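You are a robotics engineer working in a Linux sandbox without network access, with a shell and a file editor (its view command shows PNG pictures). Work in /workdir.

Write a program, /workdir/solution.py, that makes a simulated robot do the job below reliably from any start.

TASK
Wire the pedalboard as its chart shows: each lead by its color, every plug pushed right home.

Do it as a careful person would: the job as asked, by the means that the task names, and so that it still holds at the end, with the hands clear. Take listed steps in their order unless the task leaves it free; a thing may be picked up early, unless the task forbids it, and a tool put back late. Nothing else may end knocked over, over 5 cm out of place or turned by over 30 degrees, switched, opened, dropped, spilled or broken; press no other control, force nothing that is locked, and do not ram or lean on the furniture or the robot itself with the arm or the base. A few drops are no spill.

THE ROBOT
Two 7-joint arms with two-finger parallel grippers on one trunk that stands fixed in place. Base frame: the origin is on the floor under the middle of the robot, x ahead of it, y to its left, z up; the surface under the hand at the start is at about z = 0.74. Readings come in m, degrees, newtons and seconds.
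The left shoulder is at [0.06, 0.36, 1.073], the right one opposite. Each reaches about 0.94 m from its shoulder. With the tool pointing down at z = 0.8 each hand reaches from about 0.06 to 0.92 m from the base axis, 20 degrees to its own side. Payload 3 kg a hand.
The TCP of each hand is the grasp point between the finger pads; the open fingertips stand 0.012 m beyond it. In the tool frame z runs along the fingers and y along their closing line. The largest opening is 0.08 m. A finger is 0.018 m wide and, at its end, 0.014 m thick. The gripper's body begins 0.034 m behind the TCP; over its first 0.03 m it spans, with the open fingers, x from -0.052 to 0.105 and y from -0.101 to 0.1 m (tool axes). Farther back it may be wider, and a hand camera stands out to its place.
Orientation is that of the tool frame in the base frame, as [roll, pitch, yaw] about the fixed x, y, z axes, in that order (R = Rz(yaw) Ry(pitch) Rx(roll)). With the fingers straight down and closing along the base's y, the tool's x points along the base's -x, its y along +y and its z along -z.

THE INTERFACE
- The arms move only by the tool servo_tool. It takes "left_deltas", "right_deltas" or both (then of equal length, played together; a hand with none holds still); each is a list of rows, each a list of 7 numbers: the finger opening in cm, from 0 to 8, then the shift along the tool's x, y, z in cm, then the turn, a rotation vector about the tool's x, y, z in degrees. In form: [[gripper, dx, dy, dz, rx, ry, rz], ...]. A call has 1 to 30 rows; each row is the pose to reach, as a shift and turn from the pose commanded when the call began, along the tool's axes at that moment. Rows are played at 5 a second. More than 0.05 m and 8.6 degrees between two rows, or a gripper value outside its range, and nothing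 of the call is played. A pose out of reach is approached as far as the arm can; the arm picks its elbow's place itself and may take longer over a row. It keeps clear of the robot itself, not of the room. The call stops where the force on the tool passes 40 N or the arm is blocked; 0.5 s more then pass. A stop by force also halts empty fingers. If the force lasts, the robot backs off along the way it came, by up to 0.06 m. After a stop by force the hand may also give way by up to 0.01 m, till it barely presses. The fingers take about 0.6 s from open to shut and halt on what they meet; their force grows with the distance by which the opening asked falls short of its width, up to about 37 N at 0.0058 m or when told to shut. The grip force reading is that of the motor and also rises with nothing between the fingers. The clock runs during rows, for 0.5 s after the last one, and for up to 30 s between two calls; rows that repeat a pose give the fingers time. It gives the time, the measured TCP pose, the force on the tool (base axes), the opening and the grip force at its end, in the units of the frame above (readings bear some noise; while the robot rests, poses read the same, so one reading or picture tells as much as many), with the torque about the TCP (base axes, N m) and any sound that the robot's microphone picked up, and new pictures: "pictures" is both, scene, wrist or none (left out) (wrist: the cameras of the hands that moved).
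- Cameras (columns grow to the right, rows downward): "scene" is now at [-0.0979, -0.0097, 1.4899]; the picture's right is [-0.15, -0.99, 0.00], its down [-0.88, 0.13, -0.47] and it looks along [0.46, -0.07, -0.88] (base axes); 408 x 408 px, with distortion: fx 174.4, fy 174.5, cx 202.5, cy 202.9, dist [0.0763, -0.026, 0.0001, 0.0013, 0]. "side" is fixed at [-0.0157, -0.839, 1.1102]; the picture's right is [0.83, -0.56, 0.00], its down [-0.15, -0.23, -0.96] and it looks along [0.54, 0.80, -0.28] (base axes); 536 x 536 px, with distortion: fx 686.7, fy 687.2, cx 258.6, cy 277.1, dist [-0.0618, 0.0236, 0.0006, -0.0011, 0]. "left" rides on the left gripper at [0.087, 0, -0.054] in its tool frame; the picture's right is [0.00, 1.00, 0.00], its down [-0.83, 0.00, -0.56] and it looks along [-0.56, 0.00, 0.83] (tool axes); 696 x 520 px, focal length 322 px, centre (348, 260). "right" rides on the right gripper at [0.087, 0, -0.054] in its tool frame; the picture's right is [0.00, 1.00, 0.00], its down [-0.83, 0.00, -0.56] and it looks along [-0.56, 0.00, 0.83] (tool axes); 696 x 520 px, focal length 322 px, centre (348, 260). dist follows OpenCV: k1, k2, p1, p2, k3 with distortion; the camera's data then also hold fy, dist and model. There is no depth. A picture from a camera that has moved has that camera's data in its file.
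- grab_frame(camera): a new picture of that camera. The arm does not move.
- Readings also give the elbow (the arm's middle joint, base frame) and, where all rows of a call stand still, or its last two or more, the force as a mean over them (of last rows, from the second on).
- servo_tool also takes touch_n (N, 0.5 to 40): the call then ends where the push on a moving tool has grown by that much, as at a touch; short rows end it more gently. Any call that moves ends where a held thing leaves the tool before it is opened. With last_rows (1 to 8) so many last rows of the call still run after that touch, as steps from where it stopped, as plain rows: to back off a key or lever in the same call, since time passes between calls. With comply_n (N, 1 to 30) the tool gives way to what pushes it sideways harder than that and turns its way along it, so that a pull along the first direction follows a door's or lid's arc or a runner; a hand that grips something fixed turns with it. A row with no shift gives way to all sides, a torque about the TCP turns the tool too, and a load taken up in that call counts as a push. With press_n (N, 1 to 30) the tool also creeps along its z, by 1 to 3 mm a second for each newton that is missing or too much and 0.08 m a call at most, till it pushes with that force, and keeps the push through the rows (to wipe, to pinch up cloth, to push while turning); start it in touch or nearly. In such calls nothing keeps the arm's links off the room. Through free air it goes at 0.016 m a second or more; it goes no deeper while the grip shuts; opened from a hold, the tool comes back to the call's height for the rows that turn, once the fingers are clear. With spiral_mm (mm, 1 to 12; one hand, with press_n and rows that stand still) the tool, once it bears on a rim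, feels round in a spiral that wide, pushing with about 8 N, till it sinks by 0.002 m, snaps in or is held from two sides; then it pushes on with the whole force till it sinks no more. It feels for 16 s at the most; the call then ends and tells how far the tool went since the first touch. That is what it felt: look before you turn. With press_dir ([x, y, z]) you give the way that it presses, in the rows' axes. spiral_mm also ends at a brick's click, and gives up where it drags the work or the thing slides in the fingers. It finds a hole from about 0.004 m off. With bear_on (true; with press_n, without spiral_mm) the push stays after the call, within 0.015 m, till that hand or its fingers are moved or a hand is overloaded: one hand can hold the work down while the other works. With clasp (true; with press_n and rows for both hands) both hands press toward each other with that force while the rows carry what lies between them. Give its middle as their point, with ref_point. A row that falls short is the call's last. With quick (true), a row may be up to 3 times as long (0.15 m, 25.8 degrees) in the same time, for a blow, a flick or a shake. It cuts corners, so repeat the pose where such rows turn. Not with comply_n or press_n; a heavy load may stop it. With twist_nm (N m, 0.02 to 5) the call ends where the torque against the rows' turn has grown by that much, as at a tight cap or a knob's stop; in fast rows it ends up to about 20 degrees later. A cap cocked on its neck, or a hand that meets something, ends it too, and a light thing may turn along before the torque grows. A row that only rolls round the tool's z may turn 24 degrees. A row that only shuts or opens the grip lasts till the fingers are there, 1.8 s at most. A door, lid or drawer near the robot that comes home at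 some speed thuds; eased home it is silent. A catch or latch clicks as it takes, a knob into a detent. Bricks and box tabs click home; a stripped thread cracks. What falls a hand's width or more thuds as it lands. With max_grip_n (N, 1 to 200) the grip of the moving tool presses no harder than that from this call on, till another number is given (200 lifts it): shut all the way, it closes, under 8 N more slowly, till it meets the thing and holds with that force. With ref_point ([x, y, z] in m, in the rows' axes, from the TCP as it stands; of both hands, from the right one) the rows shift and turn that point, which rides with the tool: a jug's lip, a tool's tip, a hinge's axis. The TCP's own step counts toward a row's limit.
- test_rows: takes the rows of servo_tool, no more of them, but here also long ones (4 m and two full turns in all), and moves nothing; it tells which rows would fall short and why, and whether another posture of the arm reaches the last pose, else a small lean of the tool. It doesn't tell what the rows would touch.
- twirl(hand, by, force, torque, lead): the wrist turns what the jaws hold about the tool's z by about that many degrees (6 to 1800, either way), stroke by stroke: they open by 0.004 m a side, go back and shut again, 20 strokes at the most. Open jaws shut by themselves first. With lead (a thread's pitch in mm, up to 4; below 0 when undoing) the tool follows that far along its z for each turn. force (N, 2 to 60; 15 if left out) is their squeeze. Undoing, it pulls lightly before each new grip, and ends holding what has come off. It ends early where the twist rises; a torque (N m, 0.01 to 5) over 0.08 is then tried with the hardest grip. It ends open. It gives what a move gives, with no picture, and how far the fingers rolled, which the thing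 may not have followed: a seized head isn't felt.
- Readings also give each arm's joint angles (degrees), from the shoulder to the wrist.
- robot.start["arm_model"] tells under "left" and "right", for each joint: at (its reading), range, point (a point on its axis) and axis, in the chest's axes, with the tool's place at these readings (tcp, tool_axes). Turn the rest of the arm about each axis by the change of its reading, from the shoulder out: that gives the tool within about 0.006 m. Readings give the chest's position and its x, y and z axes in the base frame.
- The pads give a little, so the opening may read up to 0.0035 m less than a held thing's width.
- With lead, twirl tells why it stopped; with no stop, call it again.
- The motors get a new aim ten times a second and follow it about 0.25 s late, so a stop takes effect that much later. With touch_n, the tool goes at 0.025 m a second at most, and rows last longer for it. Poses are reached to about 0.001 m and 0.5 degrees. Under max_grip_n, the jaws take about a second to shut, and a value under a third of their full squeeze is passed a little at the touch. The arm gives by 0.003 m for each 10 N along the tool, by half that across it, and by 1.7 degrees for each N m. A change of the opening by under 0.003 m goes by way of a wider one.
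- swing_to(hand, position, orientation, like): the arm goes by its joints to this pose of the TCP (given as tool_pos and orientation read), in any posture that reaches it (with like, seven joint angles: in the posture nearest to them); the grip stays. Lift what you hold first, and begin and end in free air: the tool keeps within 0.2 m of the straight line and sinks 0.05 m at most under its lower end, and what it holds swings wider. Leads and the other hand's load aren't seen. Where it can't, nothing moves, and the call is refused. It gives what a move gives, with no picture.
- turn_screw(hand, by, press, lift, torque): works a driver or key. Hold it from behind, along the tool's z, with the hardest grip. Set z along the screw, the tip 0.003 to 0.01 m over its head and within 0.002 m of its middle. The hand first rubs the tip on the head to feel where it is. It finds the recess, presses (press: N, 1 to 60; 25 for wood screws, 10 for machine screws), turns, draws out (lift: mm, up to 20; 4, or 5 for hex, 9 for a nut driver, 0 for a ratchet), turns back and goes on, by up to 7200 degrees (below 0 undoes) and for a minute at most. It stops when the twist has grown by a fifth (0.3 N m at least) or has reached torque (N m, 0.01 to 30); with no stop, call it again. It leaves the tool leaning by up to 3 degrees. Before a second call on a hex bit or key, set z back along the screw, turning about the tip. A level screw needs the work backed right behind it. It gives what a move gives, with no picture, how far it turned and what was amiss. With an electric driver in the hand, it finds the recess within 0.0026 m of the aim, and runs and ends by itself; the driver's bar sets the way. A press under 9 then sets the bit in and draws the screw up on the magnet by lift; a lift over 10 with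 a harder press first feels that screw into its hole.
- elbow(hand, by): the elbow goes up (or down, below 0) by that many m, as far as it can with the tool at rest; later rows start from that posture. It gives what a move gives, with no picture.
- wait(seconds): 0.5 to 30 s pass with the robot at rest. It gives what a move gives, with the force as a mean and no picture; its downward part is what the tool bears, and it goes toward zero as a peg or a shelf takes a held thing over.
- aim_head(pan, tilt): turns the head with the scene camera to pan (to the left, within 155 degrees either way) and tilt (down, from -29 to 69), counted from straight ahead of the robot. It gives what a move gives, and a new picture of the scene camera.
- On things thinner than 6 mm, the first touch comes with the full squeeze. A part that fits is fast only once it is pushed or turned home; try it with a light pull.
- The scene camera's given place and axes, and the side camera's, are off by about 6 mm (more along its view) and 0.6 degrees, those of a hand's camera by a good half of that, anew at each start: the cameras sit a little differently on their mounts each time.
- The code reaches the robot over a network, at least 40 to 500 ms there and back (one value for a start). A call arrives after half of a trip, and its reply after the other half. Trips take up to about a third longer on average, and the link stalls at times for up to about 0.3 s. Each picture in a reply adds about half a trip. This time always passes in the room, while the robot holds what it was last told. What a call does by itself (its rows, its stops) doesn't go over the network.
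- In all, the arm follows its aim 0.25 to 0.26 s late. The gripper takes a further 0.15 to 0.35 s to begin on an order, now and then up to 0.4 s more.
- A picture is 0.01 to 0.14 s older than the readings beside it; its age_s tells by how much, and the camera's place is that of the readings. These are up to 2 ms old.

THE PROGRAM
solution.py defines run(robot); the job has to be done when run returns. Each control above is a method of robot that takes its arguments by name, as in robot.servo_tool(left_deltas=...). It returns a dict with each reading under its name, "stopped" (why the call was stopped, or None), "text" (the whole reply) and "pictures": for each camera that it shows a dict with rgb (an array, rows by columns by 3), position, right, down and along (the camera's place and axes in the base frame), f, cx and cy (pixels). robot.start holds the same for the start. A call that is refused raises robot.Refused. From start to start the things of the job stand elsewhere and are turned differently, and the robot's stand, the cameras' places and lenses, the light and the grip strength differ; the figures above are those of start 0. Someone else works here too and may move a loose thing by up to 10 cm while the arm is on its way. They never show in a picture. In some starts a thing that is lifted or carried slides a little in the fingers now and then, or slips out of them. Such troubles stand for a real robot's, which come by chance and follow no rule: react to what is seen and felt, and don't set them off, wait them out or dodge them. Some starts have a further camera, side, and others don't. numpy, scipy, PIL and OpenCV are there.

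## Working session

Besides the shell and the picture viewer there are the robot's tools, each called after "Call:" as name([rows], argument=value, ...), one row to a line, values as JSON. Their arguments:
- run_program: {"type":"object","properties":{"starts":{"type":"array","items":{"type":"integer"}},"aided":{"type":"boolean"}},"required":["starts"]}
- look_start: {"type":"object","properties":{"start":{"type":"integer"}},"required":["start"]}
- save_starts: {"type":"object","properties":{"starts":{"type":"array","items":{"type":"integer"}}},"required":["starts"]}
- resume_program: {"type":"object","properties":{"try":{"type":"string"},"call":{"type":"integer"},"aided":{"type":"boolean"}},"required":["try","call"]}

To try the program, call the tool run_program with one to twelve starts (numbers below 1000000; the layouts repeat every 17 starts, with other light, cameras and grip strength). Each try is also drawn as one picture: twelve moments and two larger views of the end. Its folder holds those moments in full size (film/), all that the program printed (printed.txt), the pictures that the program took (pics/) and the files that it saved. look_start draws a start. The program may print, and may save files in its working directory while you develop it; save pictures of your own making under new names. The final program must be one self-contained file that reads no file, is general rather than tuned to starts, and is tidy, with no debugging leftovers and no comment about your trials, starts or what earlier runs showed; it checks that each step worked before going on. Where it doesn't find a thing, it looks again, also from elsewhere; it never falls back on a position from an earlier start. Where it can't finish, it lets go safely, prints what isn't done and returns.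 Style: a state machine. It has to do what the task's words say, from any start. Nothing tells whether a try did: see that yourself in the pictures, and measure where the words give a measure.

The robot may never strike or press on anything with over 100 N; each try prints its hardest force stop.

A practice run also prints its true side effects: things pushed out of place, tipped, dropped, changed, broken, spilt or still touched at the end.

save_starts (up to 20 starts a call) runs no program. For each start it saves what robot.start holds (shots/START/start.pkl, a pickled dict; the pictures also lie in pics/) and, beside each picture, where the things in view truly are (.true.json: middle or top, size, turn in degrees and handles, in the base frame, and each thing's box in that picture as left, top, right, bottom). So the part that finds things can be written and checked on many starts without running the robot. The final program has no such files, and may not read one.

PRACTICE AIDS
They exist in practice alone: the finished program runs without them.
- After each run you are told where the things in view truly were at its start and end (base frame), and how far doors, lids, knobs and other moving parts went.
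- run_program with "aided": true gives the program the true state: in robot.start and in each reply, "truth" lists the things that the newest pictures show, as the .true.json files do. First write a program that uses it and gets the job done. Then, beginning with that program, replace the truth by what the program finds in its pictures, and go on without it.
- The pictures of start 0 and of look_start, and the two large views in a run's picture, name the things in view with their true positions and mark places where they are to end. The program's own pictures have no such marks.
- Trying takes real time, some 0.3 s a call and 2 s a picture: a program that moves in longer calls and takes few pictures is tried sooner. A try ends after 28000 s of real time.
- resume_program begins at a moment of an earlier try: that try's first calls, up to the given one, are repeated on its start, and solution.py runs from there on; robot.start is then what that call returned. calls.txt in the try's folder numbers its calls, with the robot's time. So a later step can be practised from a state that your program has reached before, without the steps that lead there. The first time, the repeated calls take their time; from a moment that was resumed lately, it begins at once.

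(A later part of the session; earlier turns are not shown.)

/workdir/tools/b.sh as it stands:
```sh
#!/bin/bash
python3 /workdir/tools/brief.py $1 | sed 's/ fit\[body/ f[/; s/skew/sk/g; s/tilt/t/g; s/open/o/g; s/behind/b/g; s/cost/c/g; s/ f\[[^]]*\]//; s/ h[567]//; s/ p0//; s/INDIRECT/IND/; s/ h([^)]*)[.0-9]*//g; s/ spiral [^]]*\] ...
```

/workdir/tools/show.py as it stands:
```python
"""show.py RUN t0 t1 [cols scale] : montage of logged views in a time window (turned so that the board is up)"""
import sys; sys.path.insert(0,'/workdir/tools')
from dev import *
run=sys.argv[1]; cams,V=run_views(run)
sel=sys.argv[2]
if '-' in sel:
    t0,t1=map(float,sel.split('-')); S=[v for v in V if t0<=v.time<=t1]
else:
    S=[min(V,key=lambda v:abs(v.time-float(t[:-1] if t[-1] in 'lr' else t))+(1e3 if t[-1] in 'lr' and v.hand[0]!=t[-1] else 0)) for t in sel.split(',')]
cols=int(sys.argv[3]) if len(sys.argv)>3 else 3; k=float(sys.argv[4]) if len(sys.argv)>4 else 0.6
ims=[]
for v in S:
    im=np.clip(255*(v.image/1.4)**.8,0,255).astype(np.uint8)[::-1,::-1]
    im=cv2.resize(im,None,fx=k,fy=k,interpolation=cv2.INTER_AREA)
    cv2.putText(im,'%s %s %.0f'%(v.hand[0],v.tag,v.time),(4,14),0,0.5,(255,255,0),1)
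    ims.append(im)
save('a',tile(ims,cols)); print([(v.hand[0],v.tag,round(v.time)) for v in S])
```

Call:
run_program(starts=[50,67,51,52,56,58,59,62,64,65])

```text
start 50: the program ran to its end; ended at 1204 s after 355 calls; force stops 0; side effects: none; picture: runs/019_start50/film.png
truly, at the start (base frame, m): orange lead middle [0.448, 0.085, 0.744]; orange plug middle [0.443, 0.21, 0.747], turned 2.0 degrees; orange plug middle [0.45, -0.039, 0.747], turned -179.0 degrees; white lead middle [0.472, -0.087, 0.743]; white plug middle [0.463, 0.084, 0.745], turned -178.0 degrees; white plug middle [0.483, -0.258, 0.745], turned 4.0 degrees; blue lead middle [0.522, 0.089, 0.743]; blue plug middle [0.522, 0.279, 0.747], turned 139.0 degrees; blue plug middle [0.521, -0.1, 0.747], turned 134.0 degrees; red lead middle [0.61, 0.073, 0.743]; red plug middle [0.611, 0.279, 0.745], turned 179.0 degrees; red plug middle [0.61, -0.133, 0.745], turned 1.0 degrees; green lead middle [0.566, 0.061, 0.744]; green plug middle [0.567, 0.185, 0.747], turned 179.0 degrees; green plug middle [0.567, -0.064, 0.747], turned 1.0 degrees; purple lead middle [0.585, -0.061, 0.743]
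truly, at the end (base frame, m): orange lead middle [0.592, 0.151, 0.779]; orange plug middle [0.669, 0.17, 0.786], turned 83.0 degrees; orange plug middle [0.666, 0.125, 0.786], turned -96.0 degrees; white lead middle [0.568, 0.02, 0.77]; white plug middle [0.657, 0.095, 0.786], turned -93.0 degrees; white plug middle [0.647, -0.061, 0.786], turned 7.0 degrees; blue lead middle [0.56, -0.018, 0.767]; blue plug middle [0.652, -0.11, 0.786], turned 77.0 degrees; blue plug middle [0.662, 0.063, 0.786], turned 88.0 degrees; red lead middle [0.552, -0.127, 0.76]; red plug middle [0.65, -0.023, 0.786], turned 85.0 degrees; red plug middle [0.636, -0.248, 0.786], turned -104.0 degrees; green lead middle [0.57, -0.192, 0.779]; green plug middle [0.648, -0.172, 0.786], turned 84.0 degrees; green plug middle [0.645, -0.218, 0.786], turned -96.0 degrees; purple lead middle [0.565, -0.059, 0.764]
The pedalboard is wired as its chart shows.

start 67: the program ran to its end; ended at 1106 s after 339 calls; force stops 0; side effects: none; picture: runs/019_start67/film.png
truly, at the start (base frame, m): orange lead middle [0.448, 0.085, 0.744]; orange plug middle [0.444, 0.209, 0.747], turned 2.0 degrees; orange plug middle [0.45, -0.04, 0.747], turned -179.0 degrees; white lead middle [0.472, -0.087, 0.743]; white plug middle [0.463, 0.084, 0.745], turned -178.0 degrees; white plug middle [0.483, -0.258, 0.745], turned 4.0 degrees; blue lead middle [0.522, 0.089, 0.743]; blue plug middle [0.522, 0.279, 0.747], turned 139.0 degrees; blue plug middle [0.521, -0.1, 0.747], turned 134.0 degrees; red lead middle [0.61, 0.073, 0.743]; red plug middle [0.612, 0.279, 0.745], turned 179.0 degrees; red plug middle [0.61, -0.133, 0.745], turned 1.0 degrees; green lead middle [0.566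, 0.061, 0.744]; green plug middle [0.567, 0.185, 0.747], turned 179.0 degrees; green plug middle [0.567, -0.064, 0.747], turned 1.0 degrees; purple lead middle [0.585, -0.061, 0.743]
truly, at the end (base frame, m): orange lead middle [0.592, 0.151, 0.779]; orange plug middle [0.669, 0.17, 0.786], turned -94.0 degrees; orange plug middle [0.666, 0.125, 0.786], turned -96.0 degrees; white lead middle [0.568, 0.019, 0.77]; white plug middle [0.657, 0.094, 0.786], turned -86.0 degrees; white plug middle [0.647, -0.061, 0.786], turned 92.0 degrees; blue lead middle [0.56, -0.018, 0.767]; blue plug middle [0.651, -0.111, 0.786], turned -76.0 degrees; blue plug middle [0.662, 0.063, 0.786], turned 88.0 degrees; red lead middle [0.551, -0.13, 0.761]; red plug middle [0.65, -0.024, 0.786], turned 84.0 degrees; red plug middle [0.636, -0.248, 0.786], turned -99.0 degrees; green lead middle [0.57, -0.193, 0.778]; green plug middle [0.648, -0.172, 0.786], turned 84.0 degrees; green plug middle [0.645, -0.218, 0.786], turned -95.0 degrees; purple lead middle [0.565, -0.059, 0.764]
The pedalboard is wired as its chart shows.

start 51: the program ran to its end; ended at 1510 s after 477 calls; force stops 0; side effects: none; picture: runs/019_start51/film.png
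truly, at the start (base frame, m): orange lead middle [0.287, 0.031, 0.744]; orange plug middle [0.281, 0.156, 0.747], turned 3.0 degrees; orange plug middle [0.292, -0.093, 0.747], turned -178.0 degrees; white lead middle [0.316, -0.12, 0.743]; white plug middle [0.32, 0.051, 0.745], turned 178.0 degrees; white plug middle [0.314, -0.291, 0.745], turned 0.0 degrees; blue lead middle [0.352, -0.054, 0.743]; blue plug middle [0.347, 0.136, 0.747], turned 140.0 degrees; blue plug middle [0.357, -0.243, 0.747], turned 135.0 degrees; red lead middle [0.39, -0.17, 0.743]; red plug middle [0.373, 0.036, 0.745], turned -176.0 degrees; red plug middle [0.408, -0.375, 0.745], turned 6.0 degrees; green lead middle [0.482, -0.056, 0.746]; green plug middle [0.477, 0.069, 0.747], turned 1.0 degrees; green plug middle [0.494, -0.18, 0.747], turned -170.0 degrees; purple lead middle [0.468, -0.186, 0.743]
truly, at the end (base frame, m): orange lead middle [0.461, 0.082, 0.779]; orange plug middle [0.539, 0.101, 0.786], turned -93.0 degrees; orange plug middle [0.536, 0.056, 0.786], turned -95.0 degrees; white lead middle [0.436, -0.048, 0.773]; white plug middle [0.526, 0.025, 0.786], turned -84.0 degrees; white plug middle [0.517, -0.131, 0.786], turned -95.0 degrees; blue lead middle [0.429, -0.086, 0.77]; blue plug middle [0.532, -0.006, 0.786], turned -91.0 degrees; blue plug middle [0.521, -0.18, 0.786], turned -95.0 degrees; red lead middle [0.418, -0.202, 0.767]; red plug middle [0.519, -0.093, 0.786], turned 83.0 degrees; red plug middle [0.505, -0.317, 0.786], turned 86.0 degrees; green lead middle [0.402, -0.263, 0.764]; green plug middle [0.3, -0.327, 0.747], turned 122.0 degrees; green plug middle [0.517, -0.242, 0.786], turned -93.0 degrees; purple lead middle [0.435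, -0.129, 0.763]
Not done: the green lead's plug is not in the jack delay in.

start 52: the program ran to its end; ended at 1848 s after 549 calls; force stops 0; side effects: none; picture: runs/019_start52/film.png
truly, at the start (base frame, m): orange lead middle [0.334, 0.064, 0.744]; orange plug middle [0.341, 0.188, 0.747], turned -3.0 degrees; orange plug middle [0.325, -0.06, 0.747], turned 175.0 degrees; white lead middle [0.37, -0.044, 0.743]; white plug middle [0.376, 0.127, 0.745], turned 177.0 degrees; white plug middle [0.365, -0.215, 0.745], turned -1.0 degrees; blue lead middle [0.396, 0.053, 0.743]; blue plug middle [0.391, 0.242, 0.747], turned 135.0 degrees; blue plug middle [0.402, -0.136, 0.747], turned 146.0 degrees; red lead middle [0.426, -0.039, 0.743]; red plug middle [0.434, 0.167, 0.745], turned 177.0 degrees; red plug middle [0.419, -0.245, 0.745], turned -1.0 degrees; green lead middle [0.465, 0.127, 0.744]; green plug middle [0.472, 0.252, 0.747], turned 177.0 degrees; green plug middle [0.461, 0.003, 0.747], turned -2.0 degrees; purple lead middle [0.468, -0.072, 0.743]
truly, at the end (base frame, m): orange lead middle [0.462, 0.123, 0.781]; orange plug middle [0.534, 0.159, 0.786], turned -80.0 degrees; orange plug middle [0.541, 0.115, 0.786], turned -82.0 degrees; white lead middle [0.467, -0.009, 0.772]; white plug middle [0.539, 0.083, 0.786], turned -80.0 degrees; white plug middle [0.563, -0.071, 0.786], turned -84.0 degrees; blue lead middle [0.468, -0.046, 0.77]; blue plug middle [0.551, 0.054, 0.786], turned 92.0 degrees; blue plug middle [0.578, -0.118, 0.786], turned -82.0 degrees; red lead middle [0.485, -0.158, 0.76]; red plug middle [0.557, -0.033, 0.786], turned 95.0 degrees; red plug middle [0.593, -0.255, 0.786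], turned -83.0 degrees; green lead middle [0.517, -0.215, 0.783]; green plug middle [0.588, -0.179, 0.786], turned 99.0 degrees; green plug middle [0.595, -0.224, 0.786], turned 100.0 degrees; purple lead middle [0.484, -0.086, 0.762]
The pedalboard is wired as its chart shows.

start 56: the program ran to its end; ended at 1051 s after 339 calls; force stops 0; side effects: none; picture: runs/019_start56/film.png
truly, at the start (base frame, m): orange lead middle [0.45, 0.158, 0.744]; orange plug middle [0.467, 0.281, 0.747], turned -7.0 degrees; orange plug middle [0.431, 0.034, 0.747], turned 171.0 degrees; white lead middle [0.495, -0.111, 0.743]; white plug middle [0.482, 0.06, 0.745], turned -177.0 degrees; white plug middle [0.509, -0.282, 0.745], turned 6.0 degrees; blue lead middle [0.507, 0.105, 0.743]; blue plug middle [0.507, 0.294, 0.747], turned 148.0 degrees; blue plug middle [0.507, -0.084, 0.747], turned 129.0 degrees; red lead middle [0.538, 0.113, 0.743]; red plug middle [0.539, 0.319, 0.745], turned 179.0 degrees; red plug middle [0.539, -0.093, 0.745], turned 1.0 degrees; green lead middle [0.62, 0.133, 0.744]; green plug middle [0.615, 0.257, 0.747], turned -178.0 degrees; green plug middle [0.626, 0.008, 0.747], turned 3.0 degrees; purple lead middle [0.586, -0.045, 0.743]
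truly, at the end (base frame, m): orange lead middle [0.582, 0.211, 0.78]; orange plug middle [0.656, 0.241, 0.786], turned -84.0 degrees; orange plug middle [0.66, 0.196, 0.786], turned -86.0 degrees; white lead middle [0.576, 0.079, 0.774]; white plug middle [0.655, 0.164, 0.786], turned -79.0 degrees; white plug middle [0.668, 0.009, 0.786], turned -85.0 degrees; blue lead middle [0.574, 0.038, 0.77]; blue plug middle [0.679, -0.039, 0.786], turned 92.0 degrees; blue plug middle [0.665, 0.134, 0.786], turned 96.0 degrees; red lead middle [0.583, -0.073, 0.761]; red plug middle [0.665, 0.047, 0.786], turned 89.0 degrees; red plug middle [0.683, -0.178, 0.786], turned -86.0 degrees; green lead middle [0.611, -0.132, 0.779]; green plug middle [0.688, -0.146, 0.786], turned 95.0 degrees; green plug middle [0.684, -0.101, 0.786], turned 96.0 degrees; purple lead middle [0.587, 0.001, 0.763]
The pedalboard is wired as its chart shows.

start 58: the program ran to its end; ended at 1017 s after 351 calls; force stops 0; side effects: none; picture: runs/019_start58/film.png
truly, at the start (base frame, m): orange lead middle [0.386, 0.138, 0.744]; orange plug middle [0.393, 0.262, 0.747], turned -3.0 degrees; orange plug middle [0.376, 0.013, 0.747], turned 175.0 degrees; white lead middle [0.407, -0.029, 0.743]; white plug middle [0.428, 0.141, 0.745], turned 172.0 degrees; white plug middle [0.388, -0.199, 0.745], turned -6.0 degrees; blue lead middle [0.457, 0.055, 0.743]; blue plug middle [0.457, 0.245, 0.747], turned 148.0 degrees; blue plug middle [0.457, -0.134, 0.747], turned 129.0 degrees; red lead middle [0.528, 0.086, 0.743]; red plug middle [0.557, 0.29, 0.745], turned 171.0 degrees; red plug middle [0.499, -0.118, 0.745], turned -7.0 degrees; green lead middle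 [0.514, 0.136, 0.744]; green plug middle [0.52, 0.261, 0.747], turned 177.0 degrees; green plug middle [0.511, 0.012, 0.747], turned -1.0 degrees; purple lead middle [0.538, -0.065, 0.743]
truly, at the end (base frame, m): orange lead middle [0.549, 0.206, 0.779]; orange plug middle [0.623, 0.178, 0.786], turned 58.0 degrees; orange plug middle [0.627, 0.223, 0.786], turned -96.0 degrees; white lead middle [0.522, 0.077, 0.77]; white plug middle [0.613, 0.147, 0.786], turned 32.0 degrees; white plug middle [0.6, -0.008, 0.786], turned -96.0 degrees; blue lead middle [0.518, 0.034, 0.767]; blue plug middle [0.618, 0.116, 0.786], turned 80.0 degrees; blue plug middle [0.603, -0.058, 0.786], turned -96.0 degrees; red lead middle [0.502, -0.075, 0.76]; red plug middle [0.584, -0.194, 0.786], turned -91.0 degrees; red plug middle [0.603, 0.03, 0.786], turned 87.0 degrees; green lead middle [0.52, -0.132, 0.779]; green plug middle [0.594, -0.164, 0.786], turned 83.0 degrees; green plug middle [0.598, -0.119, 0.786], turned 85.0 degrees; purple lead middle [0.519, -0.003, 0.762]
The pedalboard is wired as its chart shows.

start 59: the program ran to its end; ended at 1157 s after 378 calls; force stops 0; side effects: none; picture: runs/019_start59/film.png
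truly, at the start (base frame, m): orange lead middle [0.302, 0.113, 0.744]; orange plug middle [0.308, 0.238, 0.747], turned -2.0 degrees; orange plug middle [0.294, -0.011, 0.747], turned 176.0 degrees; white lead middle [0.319, -0.071, 0.743]; white plug middle [0.325, 0.1, 0.745], turned 177.0 degrees; white plug middle [0.315, -0.242, 0.745], turned -1.0 degrees; blue lead middle [0.354, 0.055, 0.743]; blue plug middle [0.351, 0.244, 0.747], turned 129.0 degrees; blue plug middle [0.357, -0.135, 0.747], turned 149.0 degrees; red lead middle [0.387, -0.01, 0.743]; red plug middle [0.388, 0.196, 0.745], turned 179.0 degrees; red plug middle [0.388, -0.216, 0.745], turned 1.0 degrees; green lead middle [0.417, 0.105, 0.744]; green plug middle [0.418, 0.23, 0.747], turned 179.0 degrees; green plug middle [0.418, -0.02, 0.747], turned 1.0 degrees; purple lead middle [0.443, -0.075, 0.743]
truly, at the end (base frame, m): orange lead middle [0.407, 0.142, 0.781]; orange plug middle [0.48, 0.176, 0.786], turned -80.0 degrees; orange plug middle [0.486, 0.131, 0.786], turned -83.0 degrees; white lead middle [0.41, 0.011, 0.767]; white plug middle [0.503, -0.055, 0.786], turned 97.0 degrees; white plug middle [0.483, 0.099, 0.786], turned 101.0 degrees; blue lead middle [0.41, -0.029, 0.767]; blue plug middle [0.494, 0.07, 0.786], turned 95.0 degrees; blue plug middle [0.517, -0.103, 0.786], turned -85.0 degrees; red lead middle [0.422, -0.141, 0.761]; red plug middle [0.528, -0.24, 0.786], turned 96.0 degrees; red plug middle [0.498, -0.017, 0.786], turned 101.0 degrees; green lead middle [0.452, -0.198, 0.781]; green plug middle [0.525, -0.164, 0.786], turned 96.0 degrees; green plug middle [0.531, -0.209, 0.786], turned -82.0 degrees; purple lead middle [0.423, -0.067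, 0.762]
The pedalboard is wired as its chart shows.

start 62: the program ran to its end; ended at 1360 s after 420 calls; force stops 0; side effects: orange lead a on the floor; orange lead b on the floor; white lead a on the floor; white lead b on the floor; picture: runs/019_start62/film.png
truly, at the start (base frame, m): orange lead middle [0.405, 0.037, 0.744]; orange plug middle [0.411, 0.162, 0.747], turned -2.0 degrees; orange plug middle [0.397, -0.087, 0.747], turned 176.0 degrees; white lead middle [0.411, -0.158, 0.743]; white plug middle [0.423, 0.013, 0.745], turned 175.0 degrees; white plug middle [0.4, -0.329, 0.745], turned -3.0 degrees; blue lead middle [0.573, -0.034, 0.743]; blue plug middle [0.56, 0.155, 0.747], turned 140.0 degrees; blue plug middle [0.587, -0.223, 0.747], turned 146.0 degrees; red lead middle [0.489, -0.026, 0.743]; red plug middle [0.483, 0.18, 0.745], turned -179.0 degrees; red plug middle [0.496, -0.232, 0.745], turned 3.0 degrees; green lead middle [0.522, 0.004, 0.744]; green plug middle [0.522, 0.129, 0.747], turned 180.0 degrees; green plug middle [0.523, -0.121, 0.747], turned 0.0 degrees; purple lead middle [0.523, -0.174, 0.743]
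truly, at the end (base frame, m): orange lead middle [0.355, 0.287, 0.009]; orange plug middle [0.292, 0.179, 0.007], turned -31.0 degrees; orange plug middle [0.412, 0.397, 0.007], turned 152.0 degrees; white lead middle [0.324, -0.146, 0.005]; white plug middle [0.243, -0.093, 0.006], turned 16.0 degrees; white plug middle [0.314, -0.046, 0.006], turned 46.0 degrees; blue lead middle [0.446, -0.035, 0.759]; blue plug middle [0.631, -0.024, 0.786], turned -84.0 degrees; blue plug middle [0.299, -0.052, 0.669], turned 168.0 degrees; red lead middle [0.52, -0.217, 0.761]; red plug middle [0.605, -0.335, 0.786], turned 82.0 degrees; red plug middle [0.618, -0.11, 0.786], turned 87.0 degrees; green lead middle [0.539, -0.279, 0.777]; green plug middle [0.616, -0.259, 0.786], turned 84.0 degrees; green plug middle [0.614, -0.305, 0.786], turned -94.0 degrees; purple lead middle [0.535, -0.144, 0.763]
Not done: the orange lead's plug is not in the jack fuzz out.
Not done: the orange lead's plug is not in the jack tremolo in.
Not done: the blue lead's plug is not in the jack chorus in.
Not done: the white lead's plug is not in the jack tremolo DC.
Not done: the white lead's plug is not in the jack 18 V.

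start 64: the program ran to its end; ended at 1395 s after 470 calls; force stops 0; side effects: none; picture: runs/019_start64/film.png
truly, at the start (base frame, m): orange lead middle [0.283, 0.033, 0.744]; orange plug middle [0.275, 0.157, 0.747], turned 4.0 degrees; orange plug middle [0.289, -0.091, 0.747], turned -177.0 degrees; white lead middle [0.399, -0.178, 0.743]; white plug middle [0.303, -0.04, 0.745], turned 40.0 degrees; white plug middle [0.432, -0.338, 0.745], turned 173.0 degrees; blue lead middle [0.34, 0.001, 0.746]; blue plug middle [0.33, 0.19, 0.747], turned 3.0 degrees; blue plug middle [0.329, -0.188, 0.747], turned 175.0 degrees; red lead middle [0.392, -0.087, 0.745]; red plug middle [0.386, 0.118, 0.745], turned -172.0 degrees; red plug middle [0.361, -0.289, 0.745], turned -15.0 degrees; green lead middle [0.42, 0.09, 0.744]; green plug middle [0.426, 0.215, 0.747], turned 177.0 degrees; green plug middle [0.416, -0.034, 0.747], turned -1.0 degrees; purple lead middle [0.465, -0.091, 0.743]
truly, at the end (base frame, m): orange lead middle [0.456, 0.105, 0.779]; orange plug middle [0.529, 0.076, 0.786], turned 83.0 degrees; orange plug middle [0.533, 0.121, 0.786], turned 86.0 degrees; white lead middle [0.427, -0.026, 0.772]; white plug middle [0.505, -0.109, 0.786], turned 85.0 degrees; white plug middle [0.519, 0.045, 0.786], turned 87.0 degrees; blue lead middle [0.419, -0.064, 0.767]; blue plug middle [0.523, 0.014, 0.786], turned -95.0 degrees; blue plug middle [0.507, -0.159, 0.786], turned -96.0 degrees; red lead middle [0.405, -0.173, 0.765]; red plug middle [0.508, -0.072, 0.786], turned 85.0 degrees; red plug middle [0.488, -0.296, 0.786], turned -96.0 degrees; green lead middle [0.424, -0.238, 0.778]; green plug middle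 [0.502, -0.221, 0.786], turned 83.0 degrees; green plug middle [0.498, -0.266, 0.786], turned 86.0 degrees; purple lead middle [0.424, -0.105, 0.762]
The pedalboard is wired as its chart shows.

start 65: the program ran to its end; ended at 1038 s after 347 calls; force stops 0; side effects: none; picture: runs/019_start65/film.png
truly, at the start (base frame, m): orange lead middle [0.41, 0.2, 0.744]; orange plug middle [0.421, 0.324, 0.747], turned -5.0 degrees; orange plug middle [0.399, 0.076, 0.747], turned 176.0 degrees; white lead middle [0.415, -0.009, 0.743]; white plug middle [0.428, 0.162, 0.745], turned 171.0 degrees; white plug middle [0.413, -0.18, 0.745], turned 0.0 degrees; blue lead middle [0.463, 0.193, 0.744]; blue plug middle [0.47, 0.382, 0.747], turned -5.0 degrees; blue plug middle [0.47, 0.004, 0.747], turned -177.0 degrees; red lead middle [0.509, 0.025, 0.744]; red plug middle [0.561, 0.221, 0.747], turned -176.0 degrees; red plug middle [0.508, -0.179, 0.745], turned 8.0 degrees; green lead middle [0.528, 0.197, 0.744]; green plug middle [0.532, 0.322, 0.747], turned 178.0 degrees; green plug middle [0.527, 0.073, 0.747], turned 0.0 degrees; purple lead middle [0.538, 0.024, 0.743]
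truly, at the end (base frame, m): orange lead middle [0.566, 0.274, 0.779]; orange plug middle [0.638, 0.241, 0.786], turned 74.0 degrees; orange plug middle [0.645, 0.286, 0.786], turned -100.0 degrees; white lead middle [0.53, 0.144, 0.771]; white plug middle [0.626, 0.211, 0.786], turned -91.0 degrees; white plug middle [0.602, 0.057, 0.786], turned 87.0 degrees; blue lead middle [0.519, 0.108, 0.768]; blue plug middle [0.602, 0.008, 0.786], turned 68.0 degrees; blue plug middle [0.628, 0.18, 0.786], turned 83.0 degrees; red lead middle [0.502, -0.001, 0.759]; red plug middle [0.608, 0.095, 0.786], turned -94.0 degrees; red plug middle [0.574, -0.127, 0.786], turned 82.0 degrees; green lead middle [0.514, -0.067, 0.778]; green plug middle [0.593, -0.053, 0.786], turned 54.0 degrees; green plug middle [0.586, -0.098, 0.786], turned -99.0 degrees; purple lead middle [0.52, 0.069, 0.766]
The pedalboard is wired as its chart shows.
```

```bash
cd /workdir; tools/b.sh 019_start62 260; grep -n "via" runs/019_start62/log.txt; tools/b.sh 019_start51 230; grep -n "via" runs/019_start51/log.txt
```

```text
##### 019_start62
 59: R green 10 (d123 y223 yaw94 s0.99) [sk0 z14 c0.0] shut 12.3 P31/16*
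 159: L green 11 IND (d205 y-250 yaw-131 s0.96) [cable sk30 z14 c5.9] !! swing refused left it found no way there; nothing moved cable 0.76 [0. 0. 0.] shut 3.4 LAY_DOWN place [-180. -270.] -110.0 1.7
 211: R green 11 (d185 y-271 yaw-116 s0.94) [sk-12 z15 c0.5] shut 12.1 P31/13*
 284: R blue 4 (d88 y253 yaw100 s1.00) [sk-24 z14 c1.3] shut 12.1 P31/13*
 397: L blue 8 (d294 y56 yaw-58 s0.55) [sk0 z14 c0.0] FAILED
 414: L blue 8 (d300 y-6 yaw-271 s0.52) [sk-24 z15 c1.0] FAILED
 438: R blue 8 (d294 y56 yaw-59 s0.54) [sk-24 z15 c1.0] FAILED
 455: R purple 5 (d131 y-241 yaw-98 s0.89) [sk0 z14 c0.0] shut 9.9 P9/20*
 546: R purple 9 (d169 y-223 yaw-98 s0.87) [sk0 z14 c0.0] shut 10.2 sp snap P9/18
 616: R red 12 (d168 y284 yaw95 s0.98) [sk0 z14 c0.0] shut 9.4 P9/25*
 719: R red 6 (d186 y100 yaw95 s1.00) [sk0 z14 c0.0] shut 9.8 sp snap P10/17
 791: L blue 8 (d300 y61 yaw-75 s0.52) [sk0 z14 c0.0] FAILED
 805: L blue 4 (d15 y87 h46 yaw0 s0.00) [seated sk0 z50 c0.0] shut 12.2 P29/24*
 902: L blue 8 (d299 y61 yaw-73 s0.50) [sk0 z15 c0.0] FAILED
 917: R blue 8 (d299 y61 yaw-74 s0.50) [sk-24 z15 c1.0] FAILED
 935: L blue 8 (d300 y62 yaw-73 s0.49) [sk24 z14 c1.0] FAILED
 952: R blue 8 (d297 y59 yaw-67 s0.50) [sk-34 z15 c1.4] FAILED
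 969: L blue 4 (d15 y87 h45 yaw0 s0.00) [seated sk0 z49 c0.0] shut 12.2 P28/16*
 1065: L blue 8 (d299 y59 yaw-75 s0.50) [sk0 z15 c0.0] FAILED
 1080: L blue 8 (d300 y-4 yaw-273 s0.49) [sk-34 z15 c1.4] FAILED
 1102: L blue 8 (d300 y4 yaw-271 s0.59) [sk-34 z15 c1.6] FAILED
 1126: R blue 8 IND (d299 y-4 yaw86 s0.50) [sk0 z15 c0.0] FAILED
 1142: L blue 4 (d15 y87 h45 yaw0 s0.00) [seated sk0 z49 c0.0] shut 12.3 P30/18*
 1240: L blue 8 (d299 y60 yaw-73 s0.51) [sk0 z15 c0.0] FAILED
 1255: R blue 8 (d299 y61 yaw-76 s0.48) [sk-24 z15 c1.0] FAILED
 1270: L blue 8 (d299 y60 yaw-73 s0.51) [sk24 z14 c1.0] FAILED
 1285: R blue 8 (d297 y58 yaw-68 s0.51) [sk-34 z15 c1.4] FAILED
 1302: L blue 8 (d297 y58 yaw-67 s0.51) [sk-51 z14 c2.1] FAILED
 1318: L blue 8 (d297 y58 yaw-67 s0.50) [sk51 z15 c2.1] FAILED
 1334: R blue 8 (d297 y59 yaw-72 s0.50) [sk0 z15 c3.0] FAILED
 end 1353
26:   via [-166.4 -216.6  265.8] tail [-193.8 -281.4] -125 0.94 0.02 c2.6  low [-120.  -89.] 70
106:   via [-190.9 -132.7  395.8] tail [-209.7 -182.6] -114 0.89 0.02 c1.9  low [-100.   117.1] 70
168:   via [-135.  -190.   378.8] tail [-190. -190.] -128 0.84 0.00 c1.5 pinned low [-55.2  38.1] 0
229:   via [-135.   140.   448.8] tail [-181.9  104.9] 109 0.90 0.00 c1.7 pinned low [ -54.6 -224.9] 0
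289:   via [-190.9 -132.8  395.8] tail [-211.  -185.2] -113 0.89 0.02 c1.9 pinned low [-100.  117.] 70
351:   via [-190.9 -132.8  395.8] tail [-211.  -185.2] -113 0.89 0.02 c1.9 pinned low [-100.  117.] 70
413:   via [-190.9 -132.8  395.8] tail [-211.  -185.2] -113 0.89 0.02 c1.9 pinned low [-100.  117.] 70
##### 019_start51
 58: R green 10 (d65 y149 yaw94 s1.00) [sk64 t14 o71 b-3 z15 c2.9] shut 12.6 !! move failed in move line_up None {'right': array([-0.1, -0.8, 40.3, -0.2, -0.3, 0.4])} {'right': array([164., -22., -128., 158., 68., -33., -36.])} GI
 163: R green 10 (d46 y-1 yaw9 s1.00) [sk0 t14 o27 b2 z15 c0.5] shut 12.2 P29/26*
 257: L green 10 (d15 y-149 h46 yaw0 s0.00) [seated sk0 z50 c0.0] shut 12.2 P29/18*
 315: L green 10 (d15 y-149 h46 yaw0 s0.00) [seated sk0 z50 c0.0] shut 12.0 P29/18*
 367: L green 10 (d15 y-149 h46 yaw0 s0.00) [seated sk0 z50 c0.0] shut 12.4 GIVE_UP_JACK LAY_DOWN place [-150. -225.] -90.0 1.3
 455: R green 10 (d163 y1 yaw97 s1.00) [sk0 z17 c1.5] down True [-0.1 0.6 0.5] [-0.7 -0.4 0.2] shut 12.2 P30/17*
 544: L purple 9 (d55 y82 yaw68 s1.00) [sk43 t24 o44 b-0 z16 c2.3] shut 9.8 P9/20*
 638: R purple 5 (d137 y151 yaw88 s1.00) [sk0 z14 c0.0] shut 9.7 P10/21*
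 701: R red 12 (d107 y-291 yaw-82 s0.97) [sk0 z14 c0.0] shut 9.6 P10/18*
 809: R red 6 (d142 y87 yaw74 s1.00) [sk0 z14 c0.0] shut 9.7 sp snap P10/14
 877: R blue 4 (d200 y208 yaw97 s1.00) [sk0 z14 c0.0] shut 11.8 P30/15*
 990: L blue 8 (d191 y-144 yaw-150 s0.99) [sk51 z17 c3.6] shut 12.7 GIVE_UP_JACK LAY_DOWN place [-180. -105.] -50.0 1.8
 1066: L blue 8 (d166 y-118 yaw-56 s0.99) [sk-34 z14 c1.4] shut 12.2 P31/13*
 1133: R white 3 (d223 y134 yaw95 s1.00) [sk0 z14 c0.0] shut 9.7 P10/18*
 1201: L white 7 (d216 y-126 yaw-111 s0.99) [sk-24 z14 c1.0] !! swing refused left it found no way there; nothing moved shut 10.0 P9/22*
 1269: R orange 1 (d267 y224 yaw97 s1.00) [sk12 z14 c0.5] !! swing refused right it found no way there; nothing moved shut 12.6 P31/14*
 1359: L orange 2 (d226 y118 yaw-146 s1.00) [sk0 z14 c0.0] shut 12.3 P31/16*
 seats{10: None, 9: None, 4: None, 8: None, 3: None, 2: None}
 seats{10: None, 9: None, 4: None, 8: None, 3: None, 2: None}
 end 1497
26:   via [-120.  -254.8  265.8] tail [-199.3 -281.5] -110 0.94 0.01 c2.2  low [-120. -119.] 90
35:   via [-206.4  -70.5  265.8] tail [-221.6 -128.4] -130 0.94 0.02 c3.2 pinned low [-160.    57.1] 70
64:   via [-120.  -254.4  265.8] tail [-197.3 -281.1] -110 0.94 0.01 c2.2 pinned low [-120.  -118.6] 90
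149:   via [-140.   -87.3  265.8] tail [-141.    -7.6] 96 0.94 0.03 c8.4 pinned low [-140.  -223.1] -90
172:   via [-120.  -254.5  265.8] tail [-194.2 -281.1] -110 0.94 0.01 c2.2 pinned low [-120.  -118.7] 90
204:   via [-85.  230.  378.8] tail [-134.2  151. ] 96 0.95 0.00 c2.7 pinned low [ -59.5 -118. ] 0
263:   via [-85.  140.  448.8] tail [-138.  115.] 103 0.89 0.00 c1.6 pinned low [ -55.4 -224.5] 0
322:   via [-190.9  -72.5  395.8] tail [-216.8 -143.6] -122 0.85 0.02 c3.2  low [-100.   177.2] 70
407:   via [-221.2  129.2   95. ] tail [-206.6 -125.5] -100 0.96 0.00 c0.5  low [-200.  160.] 47
467:   via [-206.4  126.9  265.8] tail [-215.    81.1] -132 0.94 0.01 c1.7 pinned low [-160.   254.5] 70
```

```bash
cd /workdir; python3 tools/plan.py 019_start62:280 019_start62:392 019_start62:898 019_start51:160 019_start51:250 019_start51:540 q | cut -c1-200; ls runs/019_start62/film
```

```text
019_start62:280 0.8 0.4 2.6 ('right', 'blue', 4, np.True_, '(d88 y254 h5 yaw100 p0 s1.00)', '[body skew-24 tilt4 open38 behind-3 z14 cost1.3]')
   via [-190.9 -132.8  395.8] tail [-209.6 -182.5] -114 0.89 0.02 c1.9  low [-100.  117.] 70
019_start62:392 0.9 0.3 0.7 ('left', 'blue', 8, np.True_, '(d300 y9 h5 yaw-271 p0 s0.55)', '[body skew-34 tilt4 open44 behind1 z14 cost1.4]')
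019_start62:898 1.0 0.2 0.7 ('left', 'blue', 8, np.True_, '(d300 y8 h6 yaw-271 p0 s0.54)', '[body skew-34 tilt4 open44 behind1 z15 cost1.4]')
019_start51:160 0.7 0.7 4.1 ('right', 'green', 10, np.True_, '(d46 y-0 h6 yaw9 p0 s1.00)', '[body skew0 tilt14 open27 behind2 z15 cost0.5]')
   via [-120.  -254.8  265.8] tail [-187.9 -281.5] -110 0.94 0.01 c2.1  low [-120. -119.] 90
019_start51:250 0.9 0.6 4.0 ('right', 'purple', 9, np.True_, '(d55 y81 h6 yaw67 p0 s1.00)', '[body skew43 tilt14 open44 behind-0 z15 cost2.2]')
   via [-60.  140.  378.8] tail [-115.  140.] 109 0.87 0.00 c2.9 pinned low [ -72. -118.] 0
019_start51:540 0.9 0.8 2.6 ('right', 'purple', 9, np.True_, '(d55 y81 h6 yaw67 p0 s1.00)', '[body skew43 tilt14 open44 behind-0 z15 cost2.2]')
   via [-85.  200.  378.8] tail [-138.   151.5] 97 0.95 0.00 c2.8 pinned low [ -72. -118.] 0
00_0s.png
01_46s.png
02_83s.png
03_159s.png
04_230s.png
05_338s.png
06_425s.png
07_585s.png
08_825s.png
09_1032s.png
10_1211s.png
11_1360s.png
```

View /workdir/view/a.png

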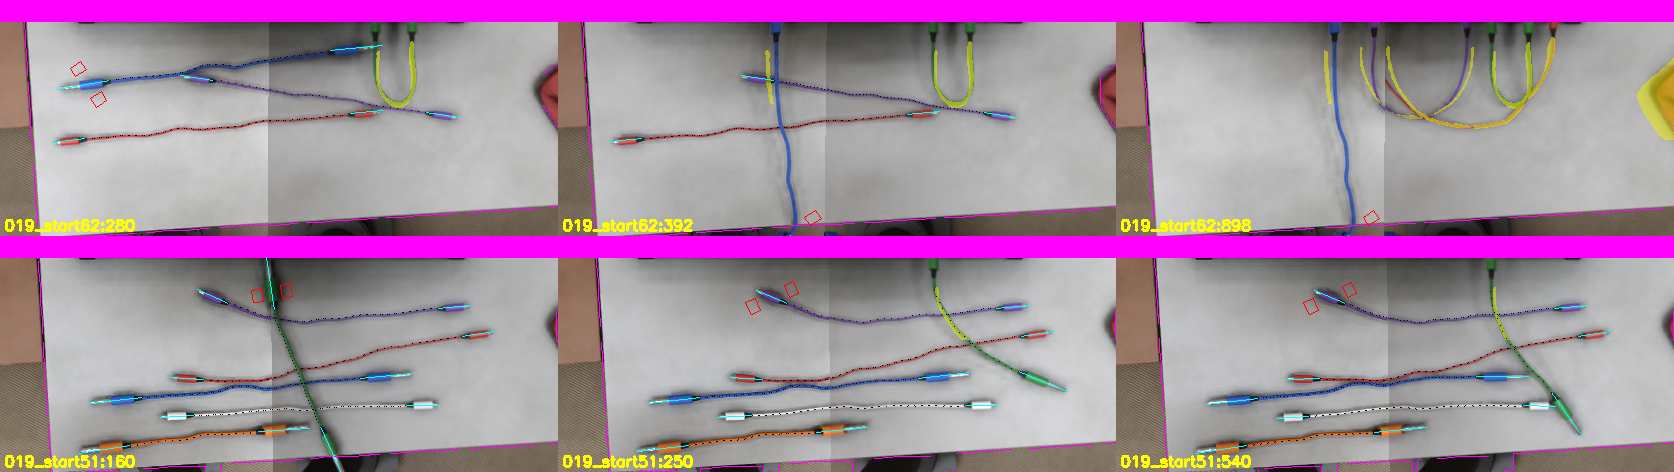

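```bash
cd /workdir; python3 tools/plan.py 019_start62:55 019_start62:155 019_start62:208 q | cut -c1-200; cp view/a.png view/b.png; sed -n 8,100p runs/019_start62/log.txt | grep -v "^==\|jacks\|hold\|push" | cut -c1-180
```

```text
019_start62:55 0.8 0.5 0.8 ('right', 'green', 10, np.True_, '(d123 y223 h5 yaw94 p0 s0.99)', '[body skew0 tilt4 open27 behind2 z14 cost0.0]')
   via [-166.4 -246.6  265.8] tail [-187.9 -281.5] -120 0.94 0.01 c2.4  low [-120. -119.] 70
019_start62:155 0.9 0.5 0.7 ('left', 'green', 11, False, '(d206 y-249 h5 yaw-130 p0 s0.96)', '[cable skew30 tilt4 open31 behind43 z14 cost5.9]')
   place [-180. -270.] -110.0 1.7
019_start62:208 0.9 0.5 0.8 ('right', 'green', 11, np.True_, '(d185 y-271 h6 yaw-116 p0 s0.94)', '[body skew-12 tilt4 open32 behind2 z15 cost0.5]')
   seats {}
   order ['green', 'blue', 'purple', 'red', 'white', 'orange']
   green 10 (d108 y-9 h5 yaw-86 p0 s1.00) 2.4 [body skew0 tilt4 open27 behind2 z16 cost1.9]
   green 11 (d108 y-9 h5 yaw-86 p0 s1.00) 1.5 [body skew0 tilt4 open27 behind2 z16 cost1.9]
   green 10 (d123 y223 h5 yaw94 p0 s0.99) 2.4 [body skew0 tilt4 open27 behind2 z14 cost0.0]
   green 11 (d123 y223 h5 yaw94 p0 s0.99) 2.4 [body skew0 tilt4 open27 behind2 z14 cost0.0]
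  >> right green 10 True (d123 y223 h5 yaw94 p0 s0.99) [body skew0 tilt4 open27 behind2 z14 cost0.0]
   fit (d124 y223 h7 yaw94 p-2 s1.00) [body skew0 tilt2 open27 behind2 z13 cost0.0]
   down False [ 0.7  1.2 -0.3] [ 0.1 -0.2 -0.3]
   shut 12.3 [ 2.   0.   5.7 -3.9] [-0. -0.  0.]
   lifted True 12.3 over 0.00 [-0.1 -0.1 -0.6]
   via [-166.4 -216.6  265.8] tail [-193.8 -281.4] -125 0.94 0.02 c2.6  low [-120.  -89.] 70
   conveyed True 12.3 [-0.3  0.7 -0.9]
   risen True over 0.00
   seats {10: -0.2}
   green 11 (d205 y-250 h5 yaw-131 p0 s0.96) 0.0 [body skew51 tilt4 open54 behind3 z14 cost2.3]
   order ['green', 'blue', 'purple', 'red', 'white', 'orange']
  >> left green 11 False (d205 y-250 h5 yaw-131 p0 s0.96) [cable skew30 tilt4 open31 behind43 z14 cost5.9]
   !! swing refused left it found no way there; nothing moved
   cable 0.76 [0. 0. 0.]
   down False [-0.7  0.1  1.7] [ 0.4  0.7 -1.1]
   shut 3.4 [44.1  0.  11.2 -4. ] [-0.3 -0.  -0.1]
   pinched {'green': 0.43, 'white': 0.17}
   lifted True 3.4 over 0.00 [ 0.  -0.1  0.1]
   place [-180. -270.] -110.0 1.7
   conveyed True 3.1 [ 0.5  0.3 -0.1]
   risen True over 0.00
   seats {10: -0.2}
   green 11 (d185 y-271 h6 yaw-116 p0 s0.94) 0.0 [body skew0 tilt4 open27 behind2 z15 cost0.0]
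   order ['green', 'blue', 'purple', 'red', 'orange', 'white']
  >> right green 11 True (d185 y-271 h6 yaw-116 p0 s0.94) [body skew-12 tilt4 open32 behind2 z15 cost0.5]
   fit (d184 y-270 h7 yaw-116 p-9 s1.00) [body skew0 tilt-5 open27 behind2 z14 cost0.0]
   down False [0.3 0.3 0.2] [ 0.6 -0.4  0.1]
   shut 12.1 [ 2.   0.   6.2 -4. ] [ 0.1 -0.   0. ]
   lifted True 12.1 over 0.00 [-0.   0.2 -0.3]
   conveyed True 12.1 [ 0.1  0.  -0.1]
   risen True over 0.00
   seats {10: -0.5, 11: -0.5}
   order ['blue', 'purple', 'red', 'orange', 'white']
   blue 4 (d38 y-109 h5 yaw-85 p0 s1.00) 1.9 [rake skew0 tilt24 open0 behind63 z16 cost4.8]
   blue 8 (d38 y-109 h5 yaw-85 p0 s1.00) 1.4 [rake skew0 tilt24 open0 behind63 z16 cost4.8]
   blue 4 (d88 y253 h5 yaw100 p0 s1.00) 1.9 [body skew-24 tilt4 open38 behind1 z14 cost1.3]
   blue 8 (d88 y253 h5 yaw100 p0 s1.00) 2.0 [body skew-24 tilt4 open38 behind1 z14 cost1.3]
  >> right blue 4 True (d88 y253 h5 yaw100 p0 s1.00) [body skew-24 tilt4 open38 behind1 z14 cost1.3]
   fit (d87 y251 h7 yaw98 p-3 s1.00) [body skew-24 tilt2 open38 behind-3 z13 cost1.4]
   down False [ 0.2 -0.1  0.2] [ 0.4 -0.5  0.5]
```

View /workdir/view/b.png

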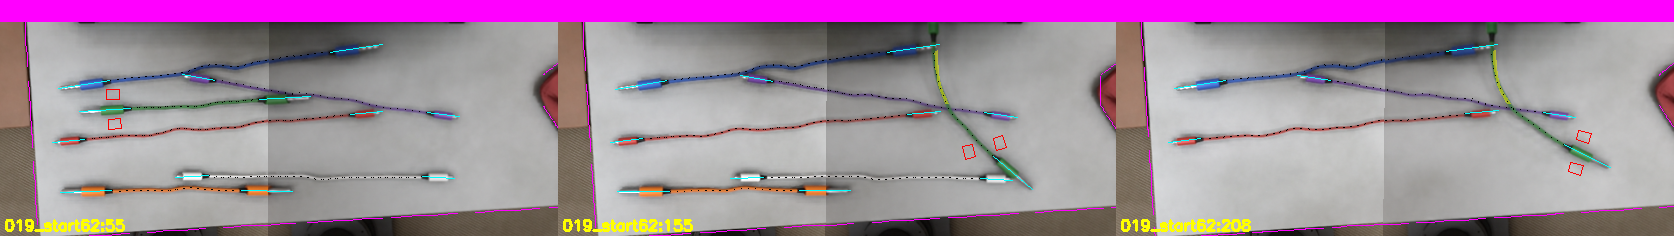

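```bash
cd /workdir; head -3 runs/019_start62/calls.txt | cut -c1-300; awk '{ for(i=1;i<=NF;i++) if ($i ~ /^[0-9.]+$/) {} } NR>=48 && NR<=80' runs/019_start62/calls.txt | cut -c1-200; ls runs/019_start62/pics | head -80 | tr '\n' ' '; python3 tools/show.py 019_start62 160-205 4 0.6
```

```text
1 1.6 s swing_to
2 3.2 s swing_to
3 4.5 s servo_tool
48 159.2 s servo_tool
49 164.3 s swing_to
50 169.4 s servo_tool
51 170.7 s servo_tool
52 173.1 s servo_tool
53 175.8 s servo_tool
54 178.9 s servo_tool
55 181.2 s servo_tool
56 183.2 s servo_tool
57 187.0 s servo_tool
58 189.9 s servo_tool
59 193.8 s servo_tool
60 195.7 s servo_tool
61 202.2 s servo_tool
62 204.8 s swing_to
63 207.8 s swing_to
64 210.7 s servo_tool
65 217.7 s swing_to
66 219.9 s swing_to
67 221.2 s servo_tool
68 224.2 s servo_tool
69 227.5 s servo_tool
70 230.1 s servo_tool
71 231.2 s servo_tool
72 232.3 s servo_tool
73 233.4 s servo_tool
74 236.4 s servo_tool
75 238.5 s servo_tool
76 242.8 s servo_tool
77 250.5 s servo_tool
78 253.3 s servo_tool
79 256.0 s servo_tool
80 257.1 s servo_tool
000_left.json 000_left.png 000_right.json 000_right.png 000_scene.json 000_scene.png 000_side.json 000_side.png 003_left.json 003_left.png 003_right.json 003_right.png 006_left.json 006_left.png 007_left.json 007_left.png 008_left.json 008_left.png 010_left.json 010_left.png 011_left.json 011_left.png 015_right.json 015_right.png 017_right.json 017_right.png 018_right.json 018_right.png 020_right.json 020_right.png 021_right.json 021_right.png 027_right.json 027_right.png 031_left.json 031_left.png 031_right.json 031_right.png 035_right.json 035_right.png 036_right.json 036_right.png 044_right.json 044_right.png 049_right.json 049_right.png 061_right.json 061_right.png 065_left.json 065_left.png 065_right.json 065_right.png 071_left.json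 071_left.png 077_left.json 077_left.png 078_left.json 078_left.png 083_left.json 083_left.png 087_left.json 087_left.png 087_right.json 087_right.png 091_right.json 091_right.png 092_right.json 092_right.png 101_right.json 101_right.png 104_right.json 104_right.png 117_right.json 117_right.png 120_left.json 120_left.png 120_right.json 120_right.png 124_right.json 124_right.png [('l', 'measure_cable', 171), ('l', 'check_cable', 183), ('l', 'lift', 187), ('l', 'withdraw', 202)]
```

View /workdir/view/a.png

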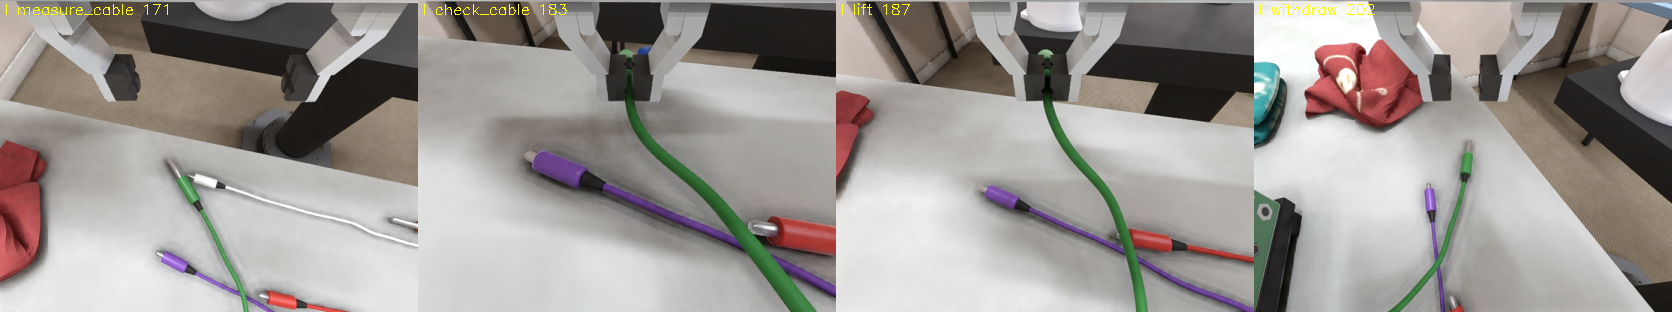

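```bash
cd /workdir; cp solution.py /tmp/sol_019.py; cat > solution.py <<'E'
import cv2, numpy as np
def run(robot):
    s = robot.start
    print({k: v for k, v in s.items() if 'elbow' in k or 'joint' in k or 'tool_pos' in k or 'orient' in k})
    for c in ('scene', 'side'):
        try: robot.grab_frame(camera=c)
        except Exception as e: print(e)
E
```

```text
(no output)
```

Call:
resume_program(try="019_start62", call=54)

```text
start 62: the program ran to its end; ended at 175 s after 2 calls; force stops 0; side effects: none; picture: runs/020_start62/film.png
truly, at the start (base frame, m): orange lead middle [0.405, 0.037, 0.744]; orange plug middle [0.411, 0.162, 0.747], turned -2.0 degrees; orange plug middle [0.397, -0.087, 0.747], turned 176.0 degrees; white lead middle [0.411, -0.158, 0.743]; white plug middle [0.423, 0.013, 0.745], turned 175.0 degrees; white plug middle [0.4, -0.329, 0.745], turned -3.0 degrees; blue lead middle [0.573, -0.034, 0.743]; blue plug middle [0.56, 0.155, 0.747], turned 140.0 degrees; blue plug middle [0.587, -0.223, 0.747], turned 146.0 degrees; red lead middle [0.489, -0.026, 0.743]; red plug middle [0.483, 0.18, 0.745], turned -179.0 degrees; red plug middle [0.496, -0.232, 0.745], turned 3.0 degrees; green lead middle [0.522, 0.004, 0.744]; green plug middle [0.522, 0.129, 0.747], turned 180.0 degrees; green plug middle [0.523, -0.121, 0.747], turned 0.0 degrees; purple lead middle [0.523, -0.174, 0.743]
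truly, at the end (base frame, m): orange lead middle [0.405, 0.037, 0.744]; orange plug middle [0.411, 0.162, 0.747], turned -2.0 degrees; orange plug middle [0.397, -0.087, 0.747], turned 176.0 degrees; white lead middle [0.411, -0.158, 0.743]; white plug middle [0.423, 0.013, 0.745], turned 175.0 degrees; white plug middle [0.4, -0.329, 0.745], turned -3.0 degrees; blue lead middle [0.573, -0.034, 0.743]; blue plug middle [0.56, 0.155, 0.747], turned 140.0 degrees; blue plug middle [0.587, -0.223, 0.747], turned 146.0 degrees; red lead middle [0.489, -0.026, 0.743]; red plug middle [0.483, 0.18, 0.745], turned -179.0 degrees; red plug middle [0.496, -0.232, 0.745], turned 3.0 degrees; green lead middle [0.502, -0.281, 0.762]; green plug middle [0.616, -0.259, 0.786], turned 84.0 degrees; green plug middle [0.407, -0.355, 0.747], turned 133.0 degrees; purple lead middle [0.523, -0.174, 0.743]
{'left_tool_pos': [0.4428, -0.3163, 0.755], 'left_orientation': [180.0, 4.1, 12.5], 'left_joint angles': [44.8, 74.6, 29.5, 51.0, -28.2, 61.6, -99.0], 'left_elbow': [0.262, 0.1034, 1.0872], 'right_tool_pos': [0.4004, -0.7, 1.0404], 'right_orientation': [-179.9, -0.1, -179.9], 'right_joint angles': [-42.7, -9.3, -2.2, 134.0, -0.6, 55.3, -44.7], 'right_elbow': [0.0818, -0.382, 1.3972], "left joints allow a turn about the tool's z of": [110.0, -230.0]}
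```

Call:
resume_program(try="019_start62", call=57)

```text
start 62: the program ran to its end; ended at 183 s after 2 calls; force stops 0; side effects: orange lead a on the floor; orange lead b on the floor; white lead a on the floor; white lead b on the floor; green lead is still touched; picture: runs/021_start62/film.png
truly, at the start (base frame, m): orange lead middle [0.405, 0.037, 0.744]; orange plug middle [0.411, 0.162, 0.747], turned -2.0 degrees; orange plug middle [0.397, -0.087, 0.747], turned 176.0 degrees; white lead middle [0.411, -0.158, 0.743]; white plug middle [0.423, 0.013, 0.745], turned 175.0 degrees; white plug middle [0.4, -0.329, 0.745], turned -3.0 degrees; blue lead middle [0.573, -0.034, 0.743]; blue plug middle [0.56, 0.155, 0.747], turned 140.0 degrees; blue plug middle [0.587, -0.223, 0.747], turned 146.0 degrees; red lead middle [0.489, -0.026, 0.743]; red plug middle [0.483, 0.18, 0.745], turned -179.0 degrees; red plug middle [0.496, -0.232, 0.745], turned 3.0 degrees; green lead middle [0.522, 0.004, 0.744]; green plug middle [0.522, 0.129, 0.747], turned 180.0 degrees; green plug middle [0.523, -0.121, 0.747], turned 0.0 degrees; purple lead middle [0.523, -0.174, 0.743]
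truly, at the end (base frame, m): orange lead middle [0.31, 0.254, 0.007]; orange plug middle [0.256, 0.141, 0.007], turned -25.0 degrees; white lead middle [0.41, 0.062, 0.003]; white plug middle [0.354, -0.055, 0.006], turned 6.0 degrees; blue lead middle [0.573, -0.034, 0.743]; blue plug middle [0.56, 0.155, 0.747], turned 140.0 degrees; blue plug middle [0.587, -0.223, 0.747], turned 146.0 degrees; red lead middle [0.489, -0.026, 0.743]; red plug middle [0.483, 0.18, 0.745], turned -179.0 degrees; red plug middle [0.496, -0.232, 0.745], turned 3.0 degrees; green lead middle [0.508, -0.279, 0.802]; green plug middle [0.616, -0.259, 0.786], turned 84.0 degrees; green plug middle [0.406, -0.324, 0.817], turned 178.0 degrees; purple lead middle [0.523, -0.174, 0.743]; purple plug middle [0.559, -0.006, 0.745], turned 167.0 degrees; purple plug middle [0.487, -0.341, 0.746], turned -11.0 degrees
{'left_tool_pos': [0.4565, -0.3131, 0.8352], 'left_orientation': [180.0, 4.1, 12.5], 'left_joint angles': [42.7, 66.8, 31.0, 53.6, -26.7, 67.0, -99.7], 'left_elbow': [0.2672, 0.1118, 1.1339], 'right_tool_pos': [0.4003, -0.6998, 1.0403], 'right_orientation': [-179.9, -0.1, -179.9], 'right_joint angles': [-42.7, -9.3, -2.2, 134.0, -0.6, 55.3, -44.7], 'right_elbow': [0.0763, -0.3832, 1.3987], "left joints allow a turn about the tool's z of": [110.0, -230.0]}
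```

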